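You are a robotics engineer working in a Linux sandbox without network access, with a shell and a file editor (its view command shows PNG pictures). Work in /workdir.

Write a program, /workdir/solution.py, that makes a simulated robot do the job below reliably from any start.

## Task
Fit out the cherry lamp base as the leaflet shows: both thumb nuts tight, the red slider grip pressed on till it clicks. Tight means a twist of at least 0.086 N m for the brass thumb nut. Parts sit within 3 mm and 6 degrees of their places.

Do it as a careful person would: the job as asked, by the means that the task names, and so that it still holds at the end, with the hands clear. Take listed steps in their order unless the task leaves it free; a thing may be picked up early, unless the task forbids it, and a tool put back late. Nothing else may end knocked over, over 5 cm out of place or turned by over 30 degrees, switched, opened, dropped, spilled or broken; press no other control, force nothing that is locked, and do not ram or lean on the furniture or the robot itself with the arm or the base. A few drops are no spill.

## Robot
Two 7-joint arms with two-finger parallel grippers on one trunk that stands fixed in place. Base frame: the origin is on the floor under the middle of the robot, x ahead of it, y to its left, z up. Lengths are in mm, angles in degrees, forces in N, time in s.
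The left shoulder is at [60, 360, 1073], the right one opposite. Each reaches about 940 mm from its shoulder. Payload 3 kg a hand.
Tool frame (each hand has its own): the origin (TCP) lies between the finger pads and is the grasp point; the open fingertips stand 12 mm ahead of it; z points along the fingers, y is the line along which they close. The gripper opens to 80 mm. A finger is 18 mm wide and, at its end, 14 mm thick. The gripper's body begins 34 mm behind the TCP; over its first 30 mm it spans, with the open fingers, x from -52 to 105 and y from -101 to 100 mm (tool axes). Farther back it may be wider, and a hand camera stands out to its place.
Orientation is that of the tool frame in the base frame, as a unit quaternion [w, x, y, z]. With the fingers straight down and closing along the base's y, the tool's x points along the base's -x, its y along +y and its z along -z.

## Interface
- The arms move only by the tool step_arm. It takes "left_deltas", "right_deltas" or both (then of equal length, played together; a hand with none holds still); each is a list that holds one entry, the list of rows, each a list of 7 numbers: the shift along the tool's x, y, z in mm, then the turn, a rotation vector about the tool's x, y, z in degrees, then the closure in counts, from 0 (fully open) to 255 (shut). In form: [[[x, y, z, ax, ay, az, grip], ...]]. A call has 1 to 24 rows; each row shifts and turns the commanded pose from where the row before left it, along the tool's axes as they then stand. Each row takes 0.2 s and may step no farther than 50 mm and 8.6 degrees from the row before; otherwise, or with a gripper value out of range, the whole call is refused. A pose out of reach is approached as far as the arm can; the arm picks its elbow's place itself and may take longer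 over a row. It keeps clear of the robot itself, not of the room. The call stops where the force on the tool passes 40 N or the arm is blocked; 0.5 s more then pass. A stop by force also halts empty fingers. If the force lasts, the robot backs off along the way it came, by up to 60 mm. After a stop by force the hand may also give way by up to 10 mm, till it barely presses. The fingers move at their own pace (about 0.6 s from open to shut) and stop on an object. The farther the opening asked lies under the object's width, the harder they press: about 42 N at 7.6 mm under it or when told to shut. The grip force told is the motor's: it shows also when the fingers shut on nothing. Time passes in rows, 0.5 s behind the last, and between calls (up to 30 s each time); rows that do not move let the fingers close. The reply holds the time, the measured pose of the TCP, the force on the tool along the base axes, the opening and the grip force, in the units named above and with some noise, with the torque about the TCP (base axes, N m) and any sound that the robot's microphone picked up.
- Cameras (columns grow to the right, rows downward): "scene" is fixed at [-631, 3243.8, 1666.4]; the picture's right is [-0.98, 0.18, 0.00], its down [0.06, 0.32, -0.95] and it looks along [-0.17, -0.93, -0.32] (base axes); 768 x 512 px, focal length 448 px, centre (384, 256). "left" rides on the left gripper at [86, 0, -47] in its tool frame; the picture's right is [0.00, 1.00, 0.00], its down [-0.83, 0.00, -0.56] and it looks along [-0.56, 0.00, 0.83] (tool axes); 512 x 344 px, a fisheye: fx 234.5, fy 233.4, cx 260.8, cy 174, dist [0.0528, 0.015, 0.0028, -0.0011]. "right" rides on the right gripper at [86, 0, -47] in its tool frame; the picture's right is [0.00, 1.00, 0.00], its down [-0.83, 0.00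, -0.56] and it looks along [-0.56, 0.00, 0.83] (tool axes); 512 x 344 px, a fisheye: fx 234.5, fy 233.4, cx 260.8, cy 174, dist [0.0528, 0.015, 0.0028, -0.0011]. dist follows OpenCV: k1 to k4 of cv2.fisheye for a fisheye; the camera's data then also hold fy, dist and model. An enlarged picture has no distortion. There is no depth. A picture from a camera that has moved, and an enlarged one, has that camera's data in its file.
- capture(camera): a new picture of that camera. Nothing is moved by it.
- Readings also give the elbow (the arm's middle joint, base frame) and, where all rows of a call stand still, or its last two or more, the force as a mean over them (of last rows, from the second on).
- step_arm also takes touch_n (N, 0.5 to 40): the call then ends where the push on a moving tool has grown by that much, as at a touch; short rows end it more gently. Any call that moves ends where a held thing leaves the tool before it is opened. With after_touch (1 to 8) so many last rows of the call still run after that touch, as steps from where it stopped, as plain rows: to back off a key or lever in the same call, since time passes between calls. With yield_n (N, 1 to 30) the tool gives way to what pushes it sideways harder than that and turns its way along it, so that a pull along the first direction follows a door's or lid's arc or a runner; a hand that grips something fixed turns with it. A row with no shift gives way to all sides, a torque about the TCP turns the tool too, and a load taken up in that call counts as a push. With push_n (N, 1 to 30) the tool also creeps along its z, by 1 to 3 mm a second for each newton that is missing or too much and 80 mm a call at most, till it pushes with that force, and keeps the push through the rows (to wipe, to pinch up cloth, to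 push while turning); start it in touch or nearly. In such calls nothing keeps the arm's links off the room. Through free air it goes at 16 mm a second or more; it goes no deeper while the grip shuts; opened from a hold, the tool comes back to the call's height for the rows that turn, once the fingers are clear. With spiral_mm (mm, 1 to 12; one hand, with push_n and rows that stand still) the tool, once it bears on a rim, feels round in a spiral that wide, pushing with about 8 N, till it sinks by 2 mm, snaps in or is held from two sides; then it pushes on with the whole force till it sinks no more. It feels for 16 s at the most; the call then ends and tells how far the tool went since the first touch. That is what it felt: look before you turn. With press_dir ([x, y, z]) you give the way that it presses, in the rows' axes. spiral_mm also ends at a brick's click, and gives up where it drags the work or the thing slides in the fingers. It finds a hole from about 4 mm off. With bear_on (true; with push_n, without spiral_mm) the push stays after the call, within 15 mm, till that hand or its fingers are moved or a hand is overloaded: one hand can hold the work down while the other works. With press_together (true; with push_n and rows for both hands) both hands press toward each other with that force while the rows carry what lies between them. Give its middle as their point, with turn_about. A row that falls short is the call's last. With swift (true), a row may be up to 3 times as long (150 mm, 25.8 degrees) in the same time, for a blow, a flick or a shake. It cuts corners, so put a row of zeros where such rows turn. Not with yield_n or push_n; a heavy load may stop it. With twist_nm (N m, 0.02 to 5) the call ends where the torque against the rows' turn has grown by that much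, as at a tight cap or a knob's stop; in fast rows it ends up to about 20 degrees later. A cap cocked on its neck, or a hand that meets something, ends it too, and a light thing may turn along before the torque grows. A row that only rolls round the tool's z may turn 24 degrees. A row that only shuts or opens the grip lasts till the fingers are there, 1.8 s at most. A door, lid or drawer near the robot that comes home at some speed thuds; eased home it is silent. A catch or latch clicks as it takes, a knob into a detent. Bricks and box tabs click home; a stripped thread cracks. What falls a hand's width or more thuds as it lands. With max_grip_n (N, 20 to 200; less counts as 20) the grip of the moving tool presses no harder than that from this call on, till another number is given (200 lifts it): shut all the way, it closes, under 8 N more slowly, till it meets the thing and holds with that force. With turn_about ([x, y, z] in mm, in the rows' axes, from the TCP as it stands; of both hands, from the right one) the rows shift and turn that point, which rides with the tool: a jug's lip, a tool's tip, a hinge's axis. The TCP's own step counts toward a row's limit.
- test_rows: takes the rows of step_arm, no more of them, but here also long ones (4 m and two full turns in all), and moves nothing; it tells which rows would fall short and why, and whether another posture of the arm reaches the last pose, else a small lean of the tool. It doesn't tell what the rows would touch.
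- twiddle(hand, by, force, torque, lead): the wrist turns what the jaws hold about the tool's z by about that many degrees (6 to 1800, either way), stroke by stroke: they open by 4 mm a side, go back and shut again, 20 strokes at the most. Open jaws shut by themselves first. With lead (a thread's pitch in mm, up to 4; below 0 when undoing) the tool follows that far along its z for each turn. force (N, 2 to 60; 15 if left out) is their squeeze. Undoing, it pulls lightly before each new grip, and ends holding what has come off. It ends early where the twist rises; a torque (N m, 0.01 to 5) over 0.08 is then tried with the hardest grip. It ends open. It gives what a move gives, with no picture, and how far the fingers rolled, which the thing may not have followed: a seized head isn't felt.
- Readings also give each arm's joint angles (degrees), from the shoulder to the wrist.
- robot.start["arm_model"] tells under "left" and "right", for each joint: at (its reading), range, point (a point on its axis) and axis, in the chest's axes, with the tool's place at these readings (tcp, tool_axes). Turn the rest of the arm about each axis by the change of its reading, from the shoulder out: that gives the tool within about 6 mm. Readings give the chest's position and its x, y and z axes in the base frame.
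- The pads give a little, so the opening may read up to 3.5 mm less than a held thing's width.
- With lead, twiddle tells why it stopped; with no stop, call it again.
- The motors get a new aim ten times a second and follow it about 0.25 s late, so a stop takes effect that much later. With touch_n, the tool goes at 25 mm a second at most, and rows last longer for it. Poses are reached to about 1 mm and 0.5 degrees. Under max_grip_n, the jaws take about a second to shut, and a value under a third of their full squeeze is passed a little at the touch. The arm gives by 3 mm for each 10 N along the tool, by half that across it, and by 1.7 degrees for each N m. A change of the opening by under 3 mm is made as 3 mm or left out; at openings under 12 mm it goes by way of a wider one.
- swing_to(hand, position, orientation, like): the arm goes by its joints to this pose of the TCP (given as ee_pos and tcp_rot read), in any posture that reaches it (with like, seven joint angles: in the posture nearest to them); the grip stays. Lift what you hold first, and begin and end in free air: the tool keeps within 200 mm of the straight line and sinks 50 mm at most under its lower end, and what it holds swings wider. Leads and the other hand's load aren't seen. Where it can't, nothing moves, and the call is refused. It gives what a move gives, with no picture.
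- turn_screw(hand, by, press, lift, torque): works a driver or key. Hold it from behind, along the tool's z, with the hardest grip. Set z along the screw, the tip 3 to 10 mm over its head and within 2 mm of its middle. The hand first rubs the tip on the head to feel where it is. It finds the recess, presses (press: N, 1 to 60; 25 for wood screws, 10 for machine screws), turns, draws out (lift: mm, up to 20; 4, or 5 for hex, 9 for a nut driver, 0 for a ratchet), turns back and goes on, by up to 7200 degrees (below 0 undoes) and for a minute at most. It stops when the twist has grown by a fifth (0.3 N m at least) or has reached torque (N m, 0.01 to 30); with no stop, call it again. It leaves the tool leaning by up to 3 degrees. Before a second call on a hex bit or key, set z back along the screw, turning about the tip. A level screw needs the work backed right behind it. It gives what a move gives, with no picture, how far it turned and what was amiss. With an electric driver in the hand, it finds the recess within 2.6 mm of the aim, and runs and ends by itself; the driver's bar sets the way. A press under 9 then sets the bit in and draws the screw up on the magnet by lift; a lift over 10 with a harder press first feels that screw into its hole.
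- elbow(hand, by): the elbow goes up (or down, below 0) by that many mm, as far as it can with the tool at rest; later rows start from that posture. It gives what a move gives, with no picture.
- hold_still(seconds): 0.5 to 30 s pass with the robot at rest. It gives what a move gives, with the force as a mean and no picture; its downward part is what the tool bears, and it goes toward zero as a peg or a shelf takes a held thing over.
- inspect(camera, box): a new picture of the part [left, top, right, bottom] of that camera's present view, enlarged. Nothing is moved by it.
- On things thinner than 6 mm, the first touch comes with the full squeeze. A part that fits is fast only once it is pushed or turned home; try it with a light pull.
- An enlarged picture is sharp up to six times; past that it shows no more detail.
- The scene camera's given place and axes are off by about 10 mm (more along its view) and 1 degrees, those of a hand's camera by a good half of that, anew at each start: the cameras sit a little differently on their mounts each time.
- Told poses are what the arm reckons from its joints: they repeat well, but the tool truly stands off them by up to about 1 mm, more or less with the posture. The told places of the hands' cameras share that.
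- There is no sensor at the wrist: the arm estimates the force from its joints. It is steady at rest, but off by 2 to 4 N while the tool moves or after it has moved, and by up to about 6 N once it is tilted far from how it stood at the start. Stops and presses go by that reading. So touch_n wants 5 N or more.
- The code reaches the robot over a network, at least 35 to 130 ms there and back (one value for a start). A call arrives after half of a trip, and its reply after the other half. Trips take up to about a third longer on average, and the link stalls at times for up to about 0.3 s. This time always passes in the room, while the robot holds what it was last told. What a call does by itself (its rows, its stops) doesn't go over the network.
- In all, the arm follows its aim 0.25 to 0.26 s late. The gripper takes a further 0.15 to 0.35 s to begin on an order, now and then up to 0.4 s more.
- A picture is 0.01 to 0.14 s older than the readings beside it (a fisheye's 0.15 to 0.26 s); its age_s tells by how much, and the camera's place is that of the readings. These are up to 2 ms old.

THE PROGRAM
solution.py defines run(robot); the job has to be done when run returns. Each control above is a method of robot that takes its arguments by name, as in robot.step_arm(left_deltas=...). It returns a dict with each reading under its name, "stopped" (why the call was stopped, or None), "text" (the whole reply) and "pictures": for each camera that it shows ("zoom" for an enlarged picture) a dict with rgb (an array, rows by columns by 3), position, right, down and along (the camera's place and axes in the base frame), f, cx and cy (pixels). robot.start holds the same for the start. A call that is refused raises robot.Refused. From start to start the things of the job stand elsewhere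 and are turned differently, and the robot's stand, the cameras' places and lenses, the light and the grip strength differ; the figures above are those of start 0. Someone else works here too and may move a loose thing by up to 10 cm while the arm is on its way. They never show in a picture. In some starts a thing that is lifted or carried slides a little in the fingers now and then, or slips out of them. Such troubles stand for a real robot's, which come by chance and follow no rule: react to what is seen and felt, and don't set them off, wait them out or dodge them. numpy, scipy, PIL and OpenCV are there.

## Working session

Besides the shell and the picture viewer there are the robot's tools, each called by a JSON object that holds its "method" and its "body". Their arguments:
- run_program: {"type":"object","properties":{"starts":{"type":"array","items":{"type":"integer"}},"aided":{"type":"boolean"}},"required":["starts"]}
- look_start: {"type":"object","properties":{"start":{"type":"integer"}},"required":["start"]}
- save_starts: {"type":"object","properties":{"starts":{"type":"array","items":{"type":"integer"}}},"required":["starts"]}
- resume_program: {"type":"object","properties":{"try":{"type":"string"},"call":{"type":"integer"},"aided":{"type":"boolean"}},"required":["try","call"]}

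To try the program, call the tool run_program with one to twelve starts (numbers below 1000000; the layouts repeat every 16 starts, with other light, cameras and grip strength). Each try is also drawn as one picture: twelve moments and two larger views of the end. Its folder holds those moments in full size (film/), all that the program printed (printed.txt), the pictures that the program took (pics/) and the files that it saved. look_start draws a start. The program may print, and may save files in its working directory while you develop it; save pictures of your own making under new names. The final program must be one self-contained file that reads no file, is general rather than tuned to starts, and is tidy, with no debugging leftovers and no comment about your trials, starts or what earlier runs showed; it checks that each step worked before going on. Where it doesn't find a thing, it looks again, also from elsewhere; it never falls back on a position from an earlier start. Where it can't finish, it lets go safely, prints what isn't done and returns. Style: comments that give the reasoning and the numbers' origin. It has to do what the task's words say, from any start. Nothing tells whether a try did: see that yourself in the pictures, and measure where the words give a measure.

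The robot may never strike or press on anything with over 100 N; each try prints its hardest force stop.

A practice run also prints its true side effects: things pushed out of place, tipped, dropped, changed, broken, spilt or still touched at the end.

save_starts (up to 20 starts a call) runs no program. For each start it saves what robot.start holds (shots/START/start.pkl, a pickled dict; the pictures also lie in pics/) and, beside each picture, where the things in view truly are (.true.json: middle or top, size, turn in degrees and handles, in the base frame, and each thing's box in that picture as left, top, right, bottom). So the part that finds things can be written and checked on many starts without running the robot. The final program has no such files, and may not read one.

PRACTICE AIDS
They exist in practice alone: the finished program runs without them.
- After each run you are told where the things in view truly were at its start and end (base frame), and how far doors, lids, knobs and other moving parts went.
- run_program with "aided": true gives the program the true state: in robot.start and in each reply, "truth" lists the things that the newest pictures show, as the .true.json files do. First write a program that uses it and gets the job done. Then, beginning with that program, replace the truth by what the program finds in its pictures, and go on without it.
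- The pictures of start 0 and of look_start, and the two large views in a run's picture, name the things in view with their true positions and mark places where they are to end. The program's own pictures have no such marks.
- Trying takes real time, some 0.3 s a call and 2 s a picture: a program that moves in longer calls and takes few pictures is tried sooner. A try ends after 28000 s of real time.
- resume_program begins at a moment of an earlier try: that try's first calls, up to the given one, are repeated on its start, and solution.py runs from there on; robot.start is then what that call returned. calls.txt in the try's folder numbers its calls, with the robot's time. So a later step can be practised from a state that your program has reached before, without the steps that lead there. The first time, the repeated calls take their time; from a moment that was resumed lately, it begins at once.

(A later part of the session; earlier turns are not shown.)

```bash
cd /workdir; ls; ls dev; cat dev/p1_shapes.py
```

```text
dev
pics
runs
shots
solution.py
start0
k1.py
lib0.py
look1.py
look2.py
look3.py
look4.py
look5.py
look6.py
m1.py
m2.py
m3.py
m4.py
mont.py
p1_shapes.py
p2_vision.py
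p3_arm.py
t_bench.py
v.png
v2.png
v3.png
v4.png
vis0.py
"""Fit out the cherry lamp base in the leaflet's order.

Liner into the pocket, dimmer module on the studs, insert over the module, switch plate,
two thumb nuts, slider grip, dome on the post.

Everything is found by laying wire models of the parts over the hand cameras' pictures:
sharp edges survive the arms' deep shadows and the colour casts, which brightness does not.
Lengths are in mm, angles in degrees, poses are 4 x 4 matrices in the base frame.
"""
import cv2
import numpy as np
from scipy.spatial.transform import Rotation

inv = np.linalg.inv
norm = np.linalg.norm


class Trouble(Exception):
    """A step did not work; the text says what was seen or felt."""


# ------------------------------------------------------------------------------ poses

def turn(vector):
    return cv2.Rodrigues(np.radians(np.asarray(vector, float)))[0]


def turn_vector(matrix):
    return Rotation.from_matrix(matrix).as_rotvec(degrees=True)


def frame(place=(0, 0, 0), axes=np.eye(3)):
    pose = np.eye(4)
    pose[:3, :3], pose[:3, 3] = axes, place
    return pose


def flat(x, y, z, yaw=0.0):
    return frame((x, y, z), turn((0, 0, yaw)))


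def nudge(six):
    """The pose given by a shift and a rotation vector."""
    return frame(six[:3], turn(six[3:]))


def apply(pose, points):
    return np.asarray(points, float) @ pose[:3, :3].T + pose[:3, 3]


def raised(pose, by):
    return frame((0, 0, by)) @ pose


def yaw_of(pose):
    return np.degrees(np.arctan2(pose[1, 0] - pose[0, 1], pose[0, 0] + pose[1, 1]))


def tilt_of(pose):
    return np.degrees(np.arccos(np.clip(pose[2, 2], -1, 1)))


def wrap(angle, period=360.0):
    return (angle + period / 2) % period - period / 2


def hand_down(place, yaw=0.0, lean=0.0):
    """Fingers down, the camera looking toward `yaw`, the fingers swung that way by `lean`."""
    return frame(place, turn((0, 0, yaw)) @ turn((0, -lean, 0)) @ np.diag([-1.0, 1, -1]))


# ------------------------------------------------------------------------------ wire models

class Shape:
    """Short pieces of edge, five points each, and the solids that can hide them."""

    ALONG = np.linspace(0.15, 0.85, 5)

    def __init__(self):
        self.pieces, self.boxes, self.cylinders = [], [], []

    def line(self, start, end, step=6.0):
        start, end = np.array(start, float), np.array(end, float)
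        count = max(1, round(norm(end - start) / step))
        share = (np.arange(count)[:, None] + self.ALONG) / count
        self.pieces += list(start + share[..., None] * (end - start))

    def outline(self, hx, hy, z, step=6.0):
        corners = [(-hx, -hy, z), (hx, -hy, z), (hx, hy, z), (-hx, hy, z)]
        for i in range(4):
            self.line(corners[i - 1], corners[i], step)

    def uprights(self, hx, hy, low, high, step=6.0):
        for x in (-hx, hx):
            for y in (-hy, hy):
                self.line((x, y, low), (x, y, high), step)

    def ring(self, radius, z, count, x=0.0, y=0.0):
        angle = (np.arange(count)[:, None] + self.ALONG) / count * 2 * np.pi
        self.pieces += list(np.stack(
            [x + radius * np.cos(angle), y + radius * np.sin(angle), z + 0 * angle], -1))

    def solid(self, low, high):
        self.boxes.append(np.sort([low, high], axis=0).astype(float))

    def block(self, hx, hy, low, high, step=6.0):
        self.outline(hx, hy, low, step)
        self.outline(hx, hy, high, step)
        self.uprights(hx, hy, low, high, step)
        self.solid((-hx, -hy, low), (hx, hy, high))

    def walls(self, hx, hy, inner_x, inner_y, low, high):
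        for side in (-1, 1):
            self.solid((side * inner_x, -hy, low), (side * hx, hy, high))
            self.solid((-hx, side * inner_y, low), (hx, side * hy, high))

    def cylinder(self, radius, low, high, side_pieces, x=0.0, y=0.0):
        self.cylinders.append((x, y, radius, low, high, side_pieces))

    def edges(self, eye):
        """All pieces, with the cylinders' flanks as they appear from `eye`."""
        pieces = list(self.pieces)
        for x, y, radius, low, high, count in self.cylinders:
            toward = np.arctan2(eye[1] - y, eye[0] - x)
            aside = np.arccos(min(radius / np.hypot(eye[0] - x, eye[1] - y), 1))
            z = low + (high - low) * (np.arange(count)[:, None] + self.ALONG) / max(count, 1)
            for angle in (toward - aside, toward + aside):
                pieces += list(np.stack([x + radius * np.cos(angle) + 0 * z,
                                         y + radius * np.sin(angle) + 0 * z, z], -1))
        return np.array(pieces)

    def hides(self, points, eye, grow=-0.35):
        """Which points a solid screens from `eye`; shrunk a little, it spares its own edges."""
        ray = eye - points
        ray = np.where(abs(ray) < 1e-6, 1e-6, ray)
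        hidden = np.zeros(points.shape[:-1], bool)
        for low, high in self.boxes:
            a, b = (low - grow - points) / ray, (high + grow - points) / ray
            hidden |= np.minimum(a, b).max(-1).clip(0) < np.maximum(a, b).min(-1).clip(None, 1)
        for x, y, radius, low, high, _ in self.cylinders:
            off = points[..., :2] - (x, y)
            square, mixed = (ray[..., :2] ** 2).sum(-1), (off * ray[..., :2]).sum(-1)
            root = np.sqrt((mixed ** 2 - square * ((off ** 2).sum(-1) - (radius + grow) ** 2)).clip(0))
            a, b = (low - grow - points[..., 2]) / ray[..., 2], (high + grow - points[..., 2]) / ray[..., 2]
            enter = np.maximum((-mixed - root) / square, np.minimum(a, b)).clip(0)
            hidden |= enter < np.minimum((root - mixed) / square, np.maximum(a, b)).clip(None, 1)
        return hidden

    def tops(self, step=5.0):
        """Points on the upper faces of the solids, for keeping the hand clear of them."""
        points = []
        for low, high in self.boxes:
            xs, ys = (np.linspace(low[i], high[i], int((high[i] - low[i]) / step) + 2) for i in (0, 1))
            points += [(x, y, high[2]) for x in xs for y in ys]
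        for x, y, radius, _, high, _ in self.cylinders:
            points += [(x + r * np.cos(a), y + r * np.sin(a), high)
                       for r in (radius / 2, radius) for a in np.arange(0, 2 * np.pi, min(step / r, 1))]
        return np.array(points)


# The sizes below are those of the kit, measured by triangulation to about 0.2 mm.
# A part's origin is the middle of its underside.
BENCH_Z = 740.3
MAT_HALF = (190.0, 292.5)
BENCH_FRONT, BENCH_END = -210.0, -337.5     # from the mat's middle; a wall abuts that end
BASE_HEIGHT = 45.3
STUD_X, STUD_TOP = 46.1, 12.0
POST_Y, POST_TOP = 76.1, 44.4
PLATE_STEPS = ((63.9, 39.6, 1.9), (60.6, 36.5, 3.8), (57.2, 33.3, 5.7), (53.9, 30.1, 7.5))
PLATE_REST = 11.8                           # the plate waits on a block of this height


def bench_shape():
    """The grey mat and the bench's corner; x points away from the bench's front."""
    shape = Shape()
    shape.outline(*MAT_HALF, 0, 25)
    shape.line((BENCH_FRONT, BENCH_END, 0), (BENCH_FRONT, 400, 0), 25)
    shape.line((BENCH_FRONT, BENCH_END, 0), (250, BENCH_END, 0), 25)
    return shape


def base_shape():
    """Origin in the middle of the pocket's mouth, x along the studs, y toward the post."""
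    shape = Shape()
    pocket_x, pocket_y, front, back = 34.25, 22.2, -53.8, 106.1
    profile = ((85, 0), (100, -6), (120, -19), (139.7, -37))
    shape.outline(pocket_x, pocket_y, -29.5)
    shape.uprights(pocket_x, pocket_y, -29.5, 0)
    for side in (-1, 1):
        shape.line((-pocket_x, side * pocket_y, 0), (pocket_x, side * pocket_y, 0))
        shape.line((side * 56.4, -12, 0), (side * 56.4, 12, 0))
        for other in (-1, 1):
            shape.line((side * pocket_x, other * 12, 0), (side * pocket_x, other * pocket_y, 0))
            shape.line((side * pocket_x, other * 12, 0), (side * 56.4, other * 12, 0))
        shape.cylinder(2.05, -1.5, STUD_TOP, 3, side * STUD_X)
        shape.ring(1.75, STUD_TOP, 6, side * STUD_X)
        shape.line((side * 139.7, front, -37), (side * 139.7, back, -37), 16)
        shape.solid((side * pocket_x, front, -BASE_HEIGHT), (side * 92, back, -1.5))
        for x, z in profile[1:]:
            shape.solid((side * 85, front, -BASE_HEIGHT), (side * x, back, z))
    for y, pocket_side in ((front, -pocket_y), (back, pocket_y)):
        shape.line((-82, y, 0), (82, y, 0), 10)
        shape.line((-139, y, -BASE_HEIGHT), (139, y, -BASE_HEIGHT), 20)
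        shape.solid((-85, y, -BASE_HEIGHT), (85, pocket_side, 0))
    shape.cylinder(4.9, 0, POST_TOP, 6, 0, POST_Y)
    shape.ring(4.4, POST_TOP, 10, 0, POST_Y)
    shape.ring(4.9, 0, 10, 0, POST_Y)
    return shape


def liner_shape():
    shape = Shape()
    for hx, hy, z in ((33.5, 21.3, 0), (33.5, 21.3, 26.5), (30.5, 18.6, 26.5), (30.5, 18.6, 2.0)):
        shape.outline(hx, hy, z)
    shape.uprights(33.4, 21.2, 0, 26.5)
    shape.walls(33.5, 21.3, 30.5, 18.6, 0, 26.5)
    shape.solid((-33.5, -21.3, 0), (33.5, 21.3, 2))
    return shape


def module_shape():
    shape = Shape()
    shape.block(28.1, 16.1, 0, 19.5)            # housing
    shape.block(28.0, 12.06, 21.8, 30.8)        # head
    shape.block(1.9, 4.0, 30.8, 39.4, 4)        # slider stem
    shape.outline(14.1, 1.3, 30.8)              # its track
    shape.outline(55.0, 10.8, 21.8)             # yoke
    shape.solid((-55, -10.8, 20.3), (55, 10.8, 21.8))
    for side in (-1, 1):
        shape.ring(2.87, 21.8, 8, side * STUD_X)
    return shape


def insert_shape():
    shape = Shape()
    shape.block(33.4, 17.2, 0, 9.9)
    shape.outline(14.0, 4.8, 9.9, 4)
    return shape


def plate_shape():
    shape = Shape()
    for hx, hy, z in PLATE_STEPS:
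        shape.outline(hx, hy, z, 8)
        shape.walls(hx, hy, 34.2, 18.05, 0, z)
    shape.outline(34.2, 18.05, 7.5, 4)
    shape.outline(34.2, 18.05, 0)
    for side in (-1, 1):
        shape.ring(2.84, 7.5, 10, side * STUD_X)
    return shape


def nut_shape():
    shape = Shape()
    shape.cylinder(7.9, 0, 10.7, 3)
    for radius, z, count in ((7.8, 0, 14), (7.25, 10.7, 14), (2.33, 10.7, 10)):
        shape.ring(radius, z, count)
    return shape


def grip_shape():
    shape = Shape()
    shape.block(5.95, 13.35, 0, 12.7, 4)
    return shape


def dome_shape():
    shape = Shape()
    shape.cylinder(23.6, 0, 22.5, 4)
    for radius, z in ((19, 29), (13, 33.5), (8.1, 37)):
        shape.cylinder(radius, 22.5, z, 0)
    for radius, z, count in ((23.6, 0, 24), (23.95, 22.5, 24), (8.1, 34.7, 10), (8.1, 37, 14), (5.76, 37, 14)):
        shape.ring(radius, z, count)
    return shape


def finger_shape(opening):
    """Both fingers in the tool frame, with the edges that face the hand's camera."""
    shape = Shape()
    for side in (-1, 1):
        def at(x, outward, z):
            return x, side * (opening / 2 + outward), z
        shape.line(at(9, 9.4, -6), at(9, 9.4, 8), 3)            # black pad against grey finger
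        shape.line(at(9, 14.2, -6), at(9, 14.2, 8), 3)          # finger's back
        shape.line(at(9, 2, 8.75), at(9, 13, 8.75), 3)          # tip
        shape.line(at(-9, 1, -5.95), at(-9, 8, -5.95), 2.5)     # pad's far upper edge
        shape.line(at(-9, 0.33, -5.5), at(-9, 0.33, -0.5), 2.5)
        shape.solid(at(-9, 0, -6), at(9, 14.2, 9.5))
        shape.solid(at(-10, 7, -16), at(10, 21, -6))
        shape.solid(at(-11, 12, -36), at(11, 27, -16))
    return shape


class Body:
    """A wire model at a pose."""

    def __init__(self, shape, pose=None):
        self.shape, self.pose = shape, pose

    def hides(self, points, eye, grow=-0.35):
        back = inv(self.pose)
        return self.shape.hides(apply(back, points), apply(back, eye), grow)

    def edges(self, eye):
        return self.shape.edges(apply(inv(self.pose), eye))
```

```bash
cd /workdir; cat dev/p2_vision.py
```

```text
# ------------------------------------------------------------------------------ pictures

BINS = 12       # edge directions that the coarse searches tell apart


class View:
    """A picture of a hand's camera. Its pose follows the arm's latest calibration."""

    def __init__(self, picture, arm, opening):
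        self.data, self.arm, self.rgb = picture, arm, picture["rgb"]
        u, _, vt = np.linalg.svd(np.column_stack([picture[k] for k in ("right", "down", "along")]))
        self.told = frame(picture["position"], u @ vt)
        self.opening = opening
        # In the logarithm an edge is as strong in shadow as in light; 12 damps the darkest grain.
        self.log = cv2.GaussianBlur(np.log(self.rgb.astype(np.float32) + 12), (0, 0), 0.8)

    @property
    def pose(self):
        return self.told @ self.arm.camera_error

    @property
    def tool(self):
        return self.told @ inv(self.arm.camera_mount)

    def fingers(self):
        return Body(finger_shape(self.opening), self.tool)

    def pixels(self, seen):
        """Column and row of points given in the camera's frame."""
        x, y, z = seen[..., 0], seen[..., 1], seen[..., 2]
        data = self.data
        if "dist" in data:
            radius = np.hypot(x, y) + 1e-9
            angle = np.arctan2(radius, z)
            scale = angle * np.polyval([*data["dist"][::-1], 1], angle ** 2) / radius
        else:
            scale = 1 / np.maximum(z, 1e-3)
        return np.stack([data["f"] * scale * x + data["cx"],
                         data.get("fy", data["f"]) * scale * y + data["cy"]], -1) - 0.5

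    def project(self, points):
        return self.pixels(apply(inv(self.pose), points))

    def inside(self, pixels, border=3):
        size = np.array(self.rgb.shape[1::-1])
        return ((pixels > border) & (pixels < size - 1 - border)).all(-1)

    def sees(self, points, bodies):
        eye = self.pose[:3, 3]
        seen = self.inside(self.project(points)) & ~self.fingers().hides(points, eye, 0.7)
        for body in bodies:
            seen &= ~body.hides(points, eye)
        return seen

    def sample(self, image, pixels):
        table = pixels.reshape(-1, pixels.shape[-2], 2).astype(np.float32)
        values = cv2.remap(image, table, None, cv2.INTER_LINEAR, borderMode=cv2.BORDER_REPLICATE)
        return values.reshape(*pixels.shape[:-1], -1)

    def crossings(self, pieces, reach):
        """For each piece (in pixels): its normal, and the offset and weight of the edges across it."""
        along = pieces[:, -1] - pieces[:, 0]
        along /= norm(along, axis=1, keepdims=True) + 1e-9
        normal = np.c_[-along[:, 1], along[:, 0]]
        steps = np.arange(-max(reach, 10) - 2, max(reach, 10) + 3)
        profile = self.sample(self.log, pieces[:, :, None] + steps[:, None] * normal[:, None, None]).mean(1)
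        slope = norm(profile[:, 2:] - profile[:, :-2], axis=-1) / 2
        before, here, after = slope[:, :-2], slope[:, 1:-1], slope[:, 2:]
        offset = steps[2:-2] + 0.5 * (before - after) / np.minimum(before - 2 * here + after, -1e-9)
        # An edge counts once it stands out of the grain around it, and no more for being harsh.
        grain = np.maximum(3.5 * np.percentile(slope, 35, axis=1, keepdims=True), 0.01)
        peak = (here >= before) & (here > after) & (abs(steps[2:-2]) <= reach)
        return normal, np.where(peak, offset, 0), peak * here ** 2 / (here ** 2 + grain ** 2)


def edge_field(log, floor=0.02):
    """Sharp edges as vectors of doubled angle, about 1 long; soft shadows give next to nothing."""
    fine = log - cv2.GaussianBlur(log, (0, 0), 3)
    gx, gy = (cv2.Sobel(fine, cv2.CV_32F, *order, scale=1 / 8) for order in ((1, 0), (0, 1)))
    xx, yy, xy = (cv2.GaussianBlur(cv2.transform(p, np.ones((1, 3))), (0, 0), 0.7)
                  for p in (gx * gx, gy * gy, gx * gy))
    total = xx + yy
    level = total + floor ** 2 + 0.7 * cv2.GaussianBlur(total, (0, 0), 2.5)
    return np.dstack([xx - yy, 2 * xy]) / level[..., None] * 1.4


def direction_maps(field):
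    angles = np.arange(BINS) * 2 * np.pi / BINS
    return [field[..., 0] * np.float32(np.cos(a)) + field[..., 1] * np.float32(np.sin(a)) for a in angles]


def direction_bin(along):
    return np.round((np.arctan2(along[..., 1], along[..., 0]) / np.pi + 0.5) * BINS).astype(int) % BINS


class Fit:
    """Moves one unknown pose, or a few, till the wire models lie on the pictures' edges.

    `free` pairs each body to be fitted with the spread of its pose (x, y, z and three turns,
    in its own axes). `others` only hide edges. With `camera`, the spread of the camera's
    error, that is fitted too, and the fingers in `finger_views` serve as a known target.
    """

    def __init__(self, views, free, others=(), camera=None, finger_views=()):
        self.views, self.finger_views = list(views), list(finger_views)
        self.bodies = [body for body, _ in free]
        self.screens = self.bodies + list(others)
        self.arm = None if camera is None else (self.views + self.finger_views)[0].arm
        self.origins = [body.pose for body in self.bodies] + ([self.arm.camera_error] if self.arm else [])
        self.spread = np.array([spread for _, spread in free] + ([camera] if self.arm else []), float)
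        self.state = np.zeros(self.spread.shape)      # in spreads, from the origins
        self.support = np.zeros(len(self.bodies) + 1)

    def put(self, state):
        self.state = state
        poses = [origin @ nudge(six) for origin, six in zip(self.origins, state * self.spread)]
        for body, pose in zip(self.bodies, poses):
            body.pose = pose
        if self.arm:
            self.arm.camera_error = poses[-1]

    def visible(self):
        """Yields view, body's number (-1 for the fingers), body and its pieces that show."""
        for view in self.views:
            for number, body in enumerate(self.bodies):
                pieces = body.edges(view.pose[:3, 3])
                pieces = pieces[view.sees(apply(body.pose, pieces[:, ::2]), self.screens).all(1)]
                if len(pieces):
                    yield view, number, body, pieces
        for view in self.finger_views:
            body = view.fingers()
            pieces = np.array(body.shape.pieces)
            pieces = pieces[view.inside(view.project(apply(body.pose, pieces))).all(1)]
            if len(pieces):
                yield view, -1, body, pieces

    def linear(self, view, number, body, points):
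        """The points in the camera's frame, and how they move with each unknown."""
        to_camera = inv(view.pose) @ body.pose
        seen = apply(to_camera, points)
        rates = np.zeros((*self.spread.shape, *seen.shape))

        def twists(p):
            return np.array([np.broadcast_to(e, p.shape) for e in np.eye(3)]
                            + [np.radians(np.cross(e, p)) for e in np.eye(3)])
        if number >= 0:
            rates[number] = twists(points) @ to_camera[:3, :3].T
        if self.arm:
            rates[-1] = -twists(seen)
        return seen, (rates * self.spread[..., None, None]).reshape(-1, *seen.shape)

    def step(self, reach):
        """One round: look `reach` pixels across each piece, then narrow in on the edges found."""
        rates, offsets, weights, owners = [], [], [], []
        for view, number, body, pieces in self.visible():
            normal, offset, weight = view.crossings(view.project(apply(body.pose, pieces)), reach)
            seen, moves = self.linear(view, number, body, pieces[:, 2])
            rates.append(((view.pixels(seen + 0.01 * moves) - view.pixels(seen)) * normal).sum(-1).T * 100)
            offsets.append(offset)
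            weights.append(weight)
            owners += [number] * len(pieces)
        if not rates:
            self.support[:] = 0
            return
        rate, offset, weight = (np.concatenate(a) for a in (rates, offsets, weights))
        rows, change = np.arange(len(rate)), np.zeros(rate.shape[1])
        for width in np.geomspace(max(reach / 2.5, 1.3), max(reach / 6, 1.0), 6):
            likely = weight * np.exp(-0.5 * ((offset - (rate @ change)[:, None]) / width) ** 2)
            best = likely.argmax(1)
            # Neighbouring pieces share their errors, so each counts as good to two widths only.
            trust = likely[rows, best] / (2 * width) ** 2
            change = np.linalg.solve(rate.T @ (trust[:, None] * rate) + np.eye(len(change)),
                                     rate.T @ (trust * offset[rows, best]) - self.state.ravel())
        self.put(self.state + change.reshape(self.state.shape))
        for number in range(-1, len(self.bodies)):
            mine = likely[rows, best][np.equal(owners, number)]
            self.support[number] = mine.sum() / (len(mine) + 2)

    def refine(self, reach=8):
        """Returns the share of the first body's edges (else the fingers') that the pictures bear out."""
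        while reach > 4:
            self.step(int(reach))
            reach *= 0.6
        self.step(4)
        self.step(3)
        return self.support[0]

    def search(self, draws=3000, keep=5):
        """Like refine, for a first guess that may be off by more than the gaps between edges."""
        random = np.random.default_rng(0)
        start = self.state
        trials = random.normal(size=(draws, self.state.size)) * random.uniform(0.2, 1.2, (draws, 1))
        looks, widest = [], 0
        for view, number, body, pieces in self.visible():
            seen, moves = self.linear(view, number, body, pieces[:, 2])
            ends = view.project(apply(body.pose, pieces[:, ::4]))
            wander = norm(np.median(norm(view.pixels(seen + moves) - view.pixels(seen), axis=-1), axis=1))
            shrink = max(1.0, wander / 10)      # the search runs where a spread is 10 pixels at most
            small = cv2.resize(view.log, None, fx=1 / shrink, fy=1 / shrink, interpolation=cv2.INTER_AREA)
            maps = np.array([cv2.GaussianBlur(cv2.dilate(m, np.ones((3, 3))), (0, 0), 1)
                             for m in direction_maps(edge_field(small))])
            looks.append((view, seen, moves, direction_bin(ends[:, 1] - ends[:, 0]), maps, shrink))
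            widest = max(widest, shrink)

        def score(trials):
            total = -0.1 * (trials ** 2).sum(1)
            for view, seen, moves, bins, maps, shrink in looks:
                cells = ((view.pixels(seen + np.tensordot(trials, moves, 1)) + 0.5) / shrink).astype(int)
                total += maps[bins, cells[..., 1].clip(0, maps.shape[1] - 1),
                              cells[..., 0].clip(0, maps.shape[2] - 1)].sum(1)
            return total
        leaders = trials[np.argsort(-score(trials))[:keep * 4]]
        for size in (0.3, 0.2, 0.1, 0.05):
            near = leaders[:, None] + size * random.normal(size=(len(leaders), 60, leaders.shape[1]))
            near[:, 0] = leaders
            scores = score(near.reshape(-1, leaders.shape[1])).reshape(len(leaders), -1)
            leaders = near[np.arange(len(leaders)), scores.argmax(1)]
        results = []
        for trial in [0 * leaders[0], *leaders[np.argsort(-scores.max(1))[:keep]]]:
            self.put(start + trial.reshape(start.shape))
            support = self.refine(max(6, 2.5 * widest))
            results.append((support - 0.003 * (self.state ** 2).sum(), self.state))
        self.put(max(results, key=lambda result: result[0])[1])
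        return self.refine(4)


class Plan:
    """A level grid on which pictures are laid at any height, as if seen from straight above."""

    COARSE = 8      # the projection is worked out for every eighth cell and interpolated

    def __init__(self, pose, x_range, y_range, cell):
        self.cell = cell
        self.pose = pose @ frame((x_range[0], y_range[0], 0))
        self.size = tuple(int((b - a) / cell / self.COARSE + 1) * self.COARSE for a, b in (x_range, y_range))
        self.cache = {}

    def place(self, column, row, z):
        return apply(self.pose, np.stack(np.broadcast_arrays(column * self.cell, row * self.cell, z), -1))

    def lay(self, view, z, screens=()):
        """The picture's logarithm on the grid at height z, and where it is valid."""
        column, row = np.meshgrid(*(np.arange(0, n, self.COARSE) + (self.COARSE - 1) / 2 for n in self.size))
        points = self.place(column, row, z)
        pixels = view.project(points)
        valid = view.inside(pixels, 8) & ~view.fingers().hides(points, view.pose[:3, 3], 4)
        for body in screens:
            valid &= ~body.hides(points, view.pose[:3, 3])
        table = cv2.resize(pixels.clip(-999, 1999).astype(np.float32), self.size)
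        return (cv2.remap(view.log, table, None, cv2.INTER_LINEAR, borderMode=cv2.BORDER_REPLICATE),
                cv2.resize(valid.astype(np.float32), self.size) > 0.9)

    def maps(self, views, z, screens):
        """Edges at height z, averaged over the views: those of other heights don't line up."""
        if z not in self.cache:
            total, count = np.zeros((*self.size[::-1], 2), np.float32), np.full(self.size[::-1], 0.3, np.float32)
            for view in views:
                image, valid = self.lay(view, z, screens)
                if valid.any():
                    x, y, w, h = cv2.boundingRect(valid.astype(np.uint8))
                    part = np.s_[y:y + h, x:x + w]
                    total[part] += edge_field(image[part]) * valid[part][..., None]
                    count += valid
            self.cache[z] = cv2.GaussianBlur(total / count[..., None], (0, 0), 0.8)
        return direction_maps(self.cache[z])

    def matches(self, views, shape, z, yaws, count, screens=()):
        """The likeliest poses of a shape that stands level with its origin at height z."""
        pieces = np.array(shape.pieces)
        pieces = pieces[(np.ptp(pieces[..., 2], axis=1) < 0.1)
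                        & ~shape.hides(pieces[:, 2], np.array([0, 0, 1e4]), 0.0 - 0.35)]
        levels = np.round((pieces[:, 2, 2] + z) / 2).astype(int) * 2
        pad = int(norm(pieces[:, 2, :2], axis=1).max() / self.cell) + 2
        maps = {level: [cv2.copyMakeBorder(m, *[pad] * 4, cv2.BORDER_CONSTANT)
                        for m in self.maps(views, level, screens)] for level in set(levels)}
        width, height = self.size
        best, best_yaw = np.full((height, width), -1, np.float32), np.zeros((height, width), np.float32)
        for yaw in yaws:
            turned = pieces @ turn((0, 0, yaw)).T
            cells = np.round(turned[:, 2, :2] / self.cell).astype(int) + pad
            score = np.zeros_like(best)
            for (x, y), way, level in zip(cells, direction_bin(turned[:, -1] - turned[:, 0]), levels):
                score += maps[level][way][y:y + height, x:x + width]
            best_yaw[score > best] = yaw
            best = np.maximum(best, score)
        found = []
        for _ in range(count):
            row, column = np.unravel_index(best.argmax(), best.shape)
            pose = self.pose @ flat(column * self.cell, row * self.cell, z, best_yaw[row, column])
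            found.append((float(best[row, column]) / len(pieces), pose))
            cv2.circle(best, (int(column), int(row)), max(4, pad // 3), -1, -1)
        return found
```

```bash
cd /workdir; cat dev/p3_arm.py; cat dev/t_bench.py
```

```text
# ------------------------------------------------------------------------------ arms

class Chain:
    """An arm's joints as robot.start tells them, worked for many postures at once."""

    def __init__(self, model, chest):
        self.zero, self.range = np.array(model["at"]), np.array(model["range"], float)
        self.points = apply(chest, model["point"])
        self.axes = np.array(model["axis"]) @ chest[:3, :3].T
        self.axes /= norm(self.axes, axis=1, keepdims=True)
        self.tool = chest @ frame(model["tcp"], Rotation.from_matrix(np.transpose(model["tool_axes"])).as_matrix())
        self.shoulder = self.points[0]

    def forward(self, joints):
        """Tool poses, and a point on each joint's axis and that axis."""
        pose = np.tile(np.eye(4), (len(joints), 1, 1))
        points, axes = [], []
        for i, (point, axis) in enumerate(zip(self.points, self.axes)):
            points.append(pose[:, :3, :3] @ point + pose[:, :3, 3])
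            axes.append(pose[:, :3, :3] @ axis)
            angle = np.radians(joints[:, i] - self.zero[i])[:, None, None]
            cross = np.cross(np.eye(3), axis)
            link = np.tile(np.eye(4), (len(joints), 1, 1))
            link[:, :3, :3] += np.sin(angle) * cross + (1 - np.cos(angle)) * cross @ cross
            link[:, :3, 3] = point - link[:, :3, :3] @ point
            pose = pose @ link
        return pose @ self.tool, np.stack(points, 1), np.stack(axes, 1)

    def solve(self, goals):
        """Postures for the tool poses with the elbow straight up, and which of them are sound."""
        goals = np.asarray(goals)
        out = goals[:, :3, 3] - self.shoulder
        joints = np.tile([0.0, 30, 0, 95, 0, 55, 0], (len(goals), 1))
        joints[:, 0] = np.degrees(np.arctan2(out[:, 1], out[:, 0])) * np.sign(self.axes[0, 2])
        pose, _, axes = self.forward(joints)
        sine = (np.cross(pose[:, :3, 1], goals[:, :3, 1]) * axes[:, 6]).sum(1)
        joints[:, 6] = np.degrees(np.arctan2(sine, (pose[:, :3, 1] * goals[:, :3, 1]).sum(1)))
        for _ in range(25):
            pose, points, axes = self.forward(joints)
            spin = Rotation.from_matrix(goals[:, :3, :3] @ pose[:, :3, :3].transpose(0, 2, 1)).as_rotvec()
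            error = np.c_[(goals - pose)[:, :3, 3] / 300, spin]
            rate = np.concatenate([np.cross(axes, pose[:, None, :3, 3] - points) / 300, axes], 2)
            rate[:, 2] = 0      # the third joint, which swings the elbow aside, stays put
            change = np.linalg.solve(rate @ rate.transpose(0, 2, 1) + 1e-4 * np.eye(7), rate @ error[..., None])
            change = np.degrees(change[..., 0])
            joints += change / np.maximum(1, abs(change).max(1, keepdims=True) / 20)
            joints[:, 3] = joints[:, 3].clip(32, None)      # the arm is at full stretch at 27
        middle = self.range[6].mean()
        joints[:, 6] = wrap(joints[:, 6] - middle) + middle
        within = ((joints > self.range[:, 0] + 6) & (joints < self.range[:, 1] - 6)).all(1)
        return joints, within & (norm(error, axis=1) < 0.002)

    def balls(self, joints):
        """Centres and radii of balls that hold the elbow, the wrist and the hand."""
        pose, points, axes = self.forward(joints)
        centres = [points[:, i] + side * axes[:, i] for i in (3, 5) for side in (-72, 72)]
        centres += [(points[:, 3] + points[:, 5]) / 2]
        centres += [pose[:, :3, :3] @ p + pose[:, :3, 3] for p in np.array(
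            [(0, 0, -230), (0, 0, -140), (0, -70, -67), (0, 70, -67), (80, 0, -55)], float)]
        return np.stack(centres, 1), np.array([58, 58, 58, 58, 80, 52, 48, 35, 35, 28])


def hand_boxes(opening):
    """The hand as boxes in the tool frame, fingers first; sizes from the robot's data sheet."""
    boxes = []
    for side in (-1, 1):
        boxes.append(((-9, side * opening / 2, -7), (9, side * (opening / 2 + 14.2), 12)))
        boxes.append(((-11, side * (opening / 2 + 7), -34), (11, side * (opening / 2 + 27), -7)))
    boxes += [((-23, -101, -100), (23, 101, -34)),      # body
              ((-52, -20, -100), (0, 20, -42)),         # box on its side
              ((66, -17, -68), (105, 17, -30)),         # camera
              ((0, -8, -100), (70, 8, -55)),            # its bracket
              ((-46, -46, -200), (46, 46, -100))]       # wrist
    return np.sort(np.array(boxes, float), axis=1)


class Arm:
    """One arm: its moves, its fingers and its camera."""

    def __init__(self, link, name):
        self.link, self.name = link, name
        start = link.last
        chest = frame(start["chest position"], np.transpose(start["chest axes"]))
        self.chain = Chain(start["arm_model"][name], chest)
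        self.aim = self.pose        # the commanded pose, from which rows count
        self.closure = 0
        self.camera_error = np.eye(4)
        self.camera_mount, self.mount_count = np.eye(4), 0
        self.first_view = self.view(start["pictures"][name])

    def reading(self, what):
        return self.link.last[f"{self.name}_{what}"]

    @property
    def pose(self):
        w, x, y, z = self.reading("tcp_rot")
        return frame(self.reading("ee_pos"), Rotation.from_quat([x, y, z, w]).as_matrix())

    @property
    def joints(self):
        return np.array(self.reading("joint angles"), float)

    @property
    def opening(self):
        return float(self.reading("grip_width"))

    def view(self, picture):
        """Wraps a picture. The told mount is averaged, as the told turn has only three digits."""
        view = View(picture, self, self.opening)
        off = inv(self.pose @ self.camera_mount) @ view.told
        self.mount_count += 1
        self.camera_mount = self.camera_mount @ nudge(np.r_[off[:3, 3], turn_vector(off[:3, :3])] / self.mount_count)
        return view

    def capture(self):
        return self.view(self.link.call("capture", camera=self.name)["pictures"][self.name])

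    def zoom(self, box):
        return self.view(self.link.call("inspect", camera=self.name, box=[int(v) for v in box])["pictures"]["zoom"])

    def zoom_on(self, points, least=84, most=260):
        """An enlarged picture that holds the points; under 84 pixels there is no more detail."""
        pixels = self.first_view.pixels(apply(inv(self.pose @ self.camera_mount @ self.camera_error), points))
        size = np.clip(np.ptp(pixels, axis=0).max() + 16, least, most)
        middle = np.clip((pixels.min(0) + pixels.max(0)) / 2, size / 2,
                         np.array(self.first_view.rgb.shape[1::-1]) - size / 2)
        return self.zoom([*(middle - size / 2), *(middle + size / 2)])

    def rows(self, rows, **options):
        """Plays rows of six numbers; returns why they were stopped, or None."""
        rows = [[*map(float, row), self.closure] for row in rows]
        reply = self.link.call("step_arm", **{f"{self.name}_deltas": [rows]}, **options)
        for row in rows:
            self.aim = self.aim @ nudge(row[:6])
        if reply["stopped"] or "push_n" in options:
            self.aim = self.pose
        return reply["stopped"]

    def line(self, goal, stride=25.0, **options):
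        """Moves straight to a pose in rows of `stride` mm; returns why it stopped short, or None."""
        way = inv(self.aim) @ goal
        spin = turn_vector(way[:3, :3])
        count = int(max(norm(way[:3, 3]) / stride, norm(spin) / 6)) + 1
        rows = [[*(turn(spin * i / count).T @ way[:3, 3] / count), *(spin / count)] for i in range(count)]
        for first in range(0, count, 24):
            stopped = self.rows(rows[first:first + 24], **options)
            if stopped:
                return stopped
        return None

    def rest(self, rows=1):
        """Stands still: a picture is up to 0.26 s older than the pose that is told with it."""
        self.rows([np.zeros(6)] * rows)

    def open_to(self, width, **options):
        self.closure = int(np.clip(round(255 * (1 - width / 80)), 0, 255))
        self.rows([np.zeros(6)], **options)

    def swing(self, goal, joints):
        x, y, z, w = Rotation.from_matrix(goal[:3, :3]).as_quat()
        reply = self.link.call("swing_to", hand=self.name, position=goal[:3, 3].tolist(),
                               orientation=[float(v) for v in (w, x, y, z)], like=joints.tolist())
        self.aim = self.pose if reply["stopped"] else goal
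        return reply["stopped"]


class Link:
    """The robot, with its newest readings at hand."""

    def __init__(self, robot):
        self.robot, self.last = robot, robot.start

    def call(self, tool, **arguments):
        reply = getattr(self.robot, tool)(**arguments)
        if "clock" in reply:
            self.last = reply
        return reply

import pickle,time,json
exec(open('p1_shapes.py').read()+open('p2_vision.py').read()+open('p3_arm.py').read())
np.set_printoptions(suppress=True,linewidth=170,precision=2)
class R: pass
for s in range(16):
    r=R(); r.start=pickle.load(open(f'../shots/{s}/start.pkl','rb')); link=Link(r)
    arms=[Arm(link,n) for n in('left','right')]
    t=time.time(); o=[]
    for a in arms:
        f=Fit([],[],camera=[4,4,4,.6,.6,.6],finger_views=[a.first_view]); sup=f.search()
        o.append((round(float(sup),2),(f.state*f.spread)[0].round(1)))
    t1=time.time()
    views=[a.first_view for a in arms]
    plan=Plan(flat(0,0,BENCH_Z),(250,1250),(-850,850),4.)
    m=plan.matches(views,bench_shape(),0,np.arange(-70,71,1.),3)
    b=Body(bench_shape(),m[0][1]); sup=Fit(views,[(b,[6,6,.1,.01,.01,1])]).refine(8)
    print(s,o,[round(a,2) for a,_ in m],b.pose[:2,3],round(yaw_of(b.pose),1),round(sup,2),round(t1-t,1),round(time.time()-t1,1))
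```

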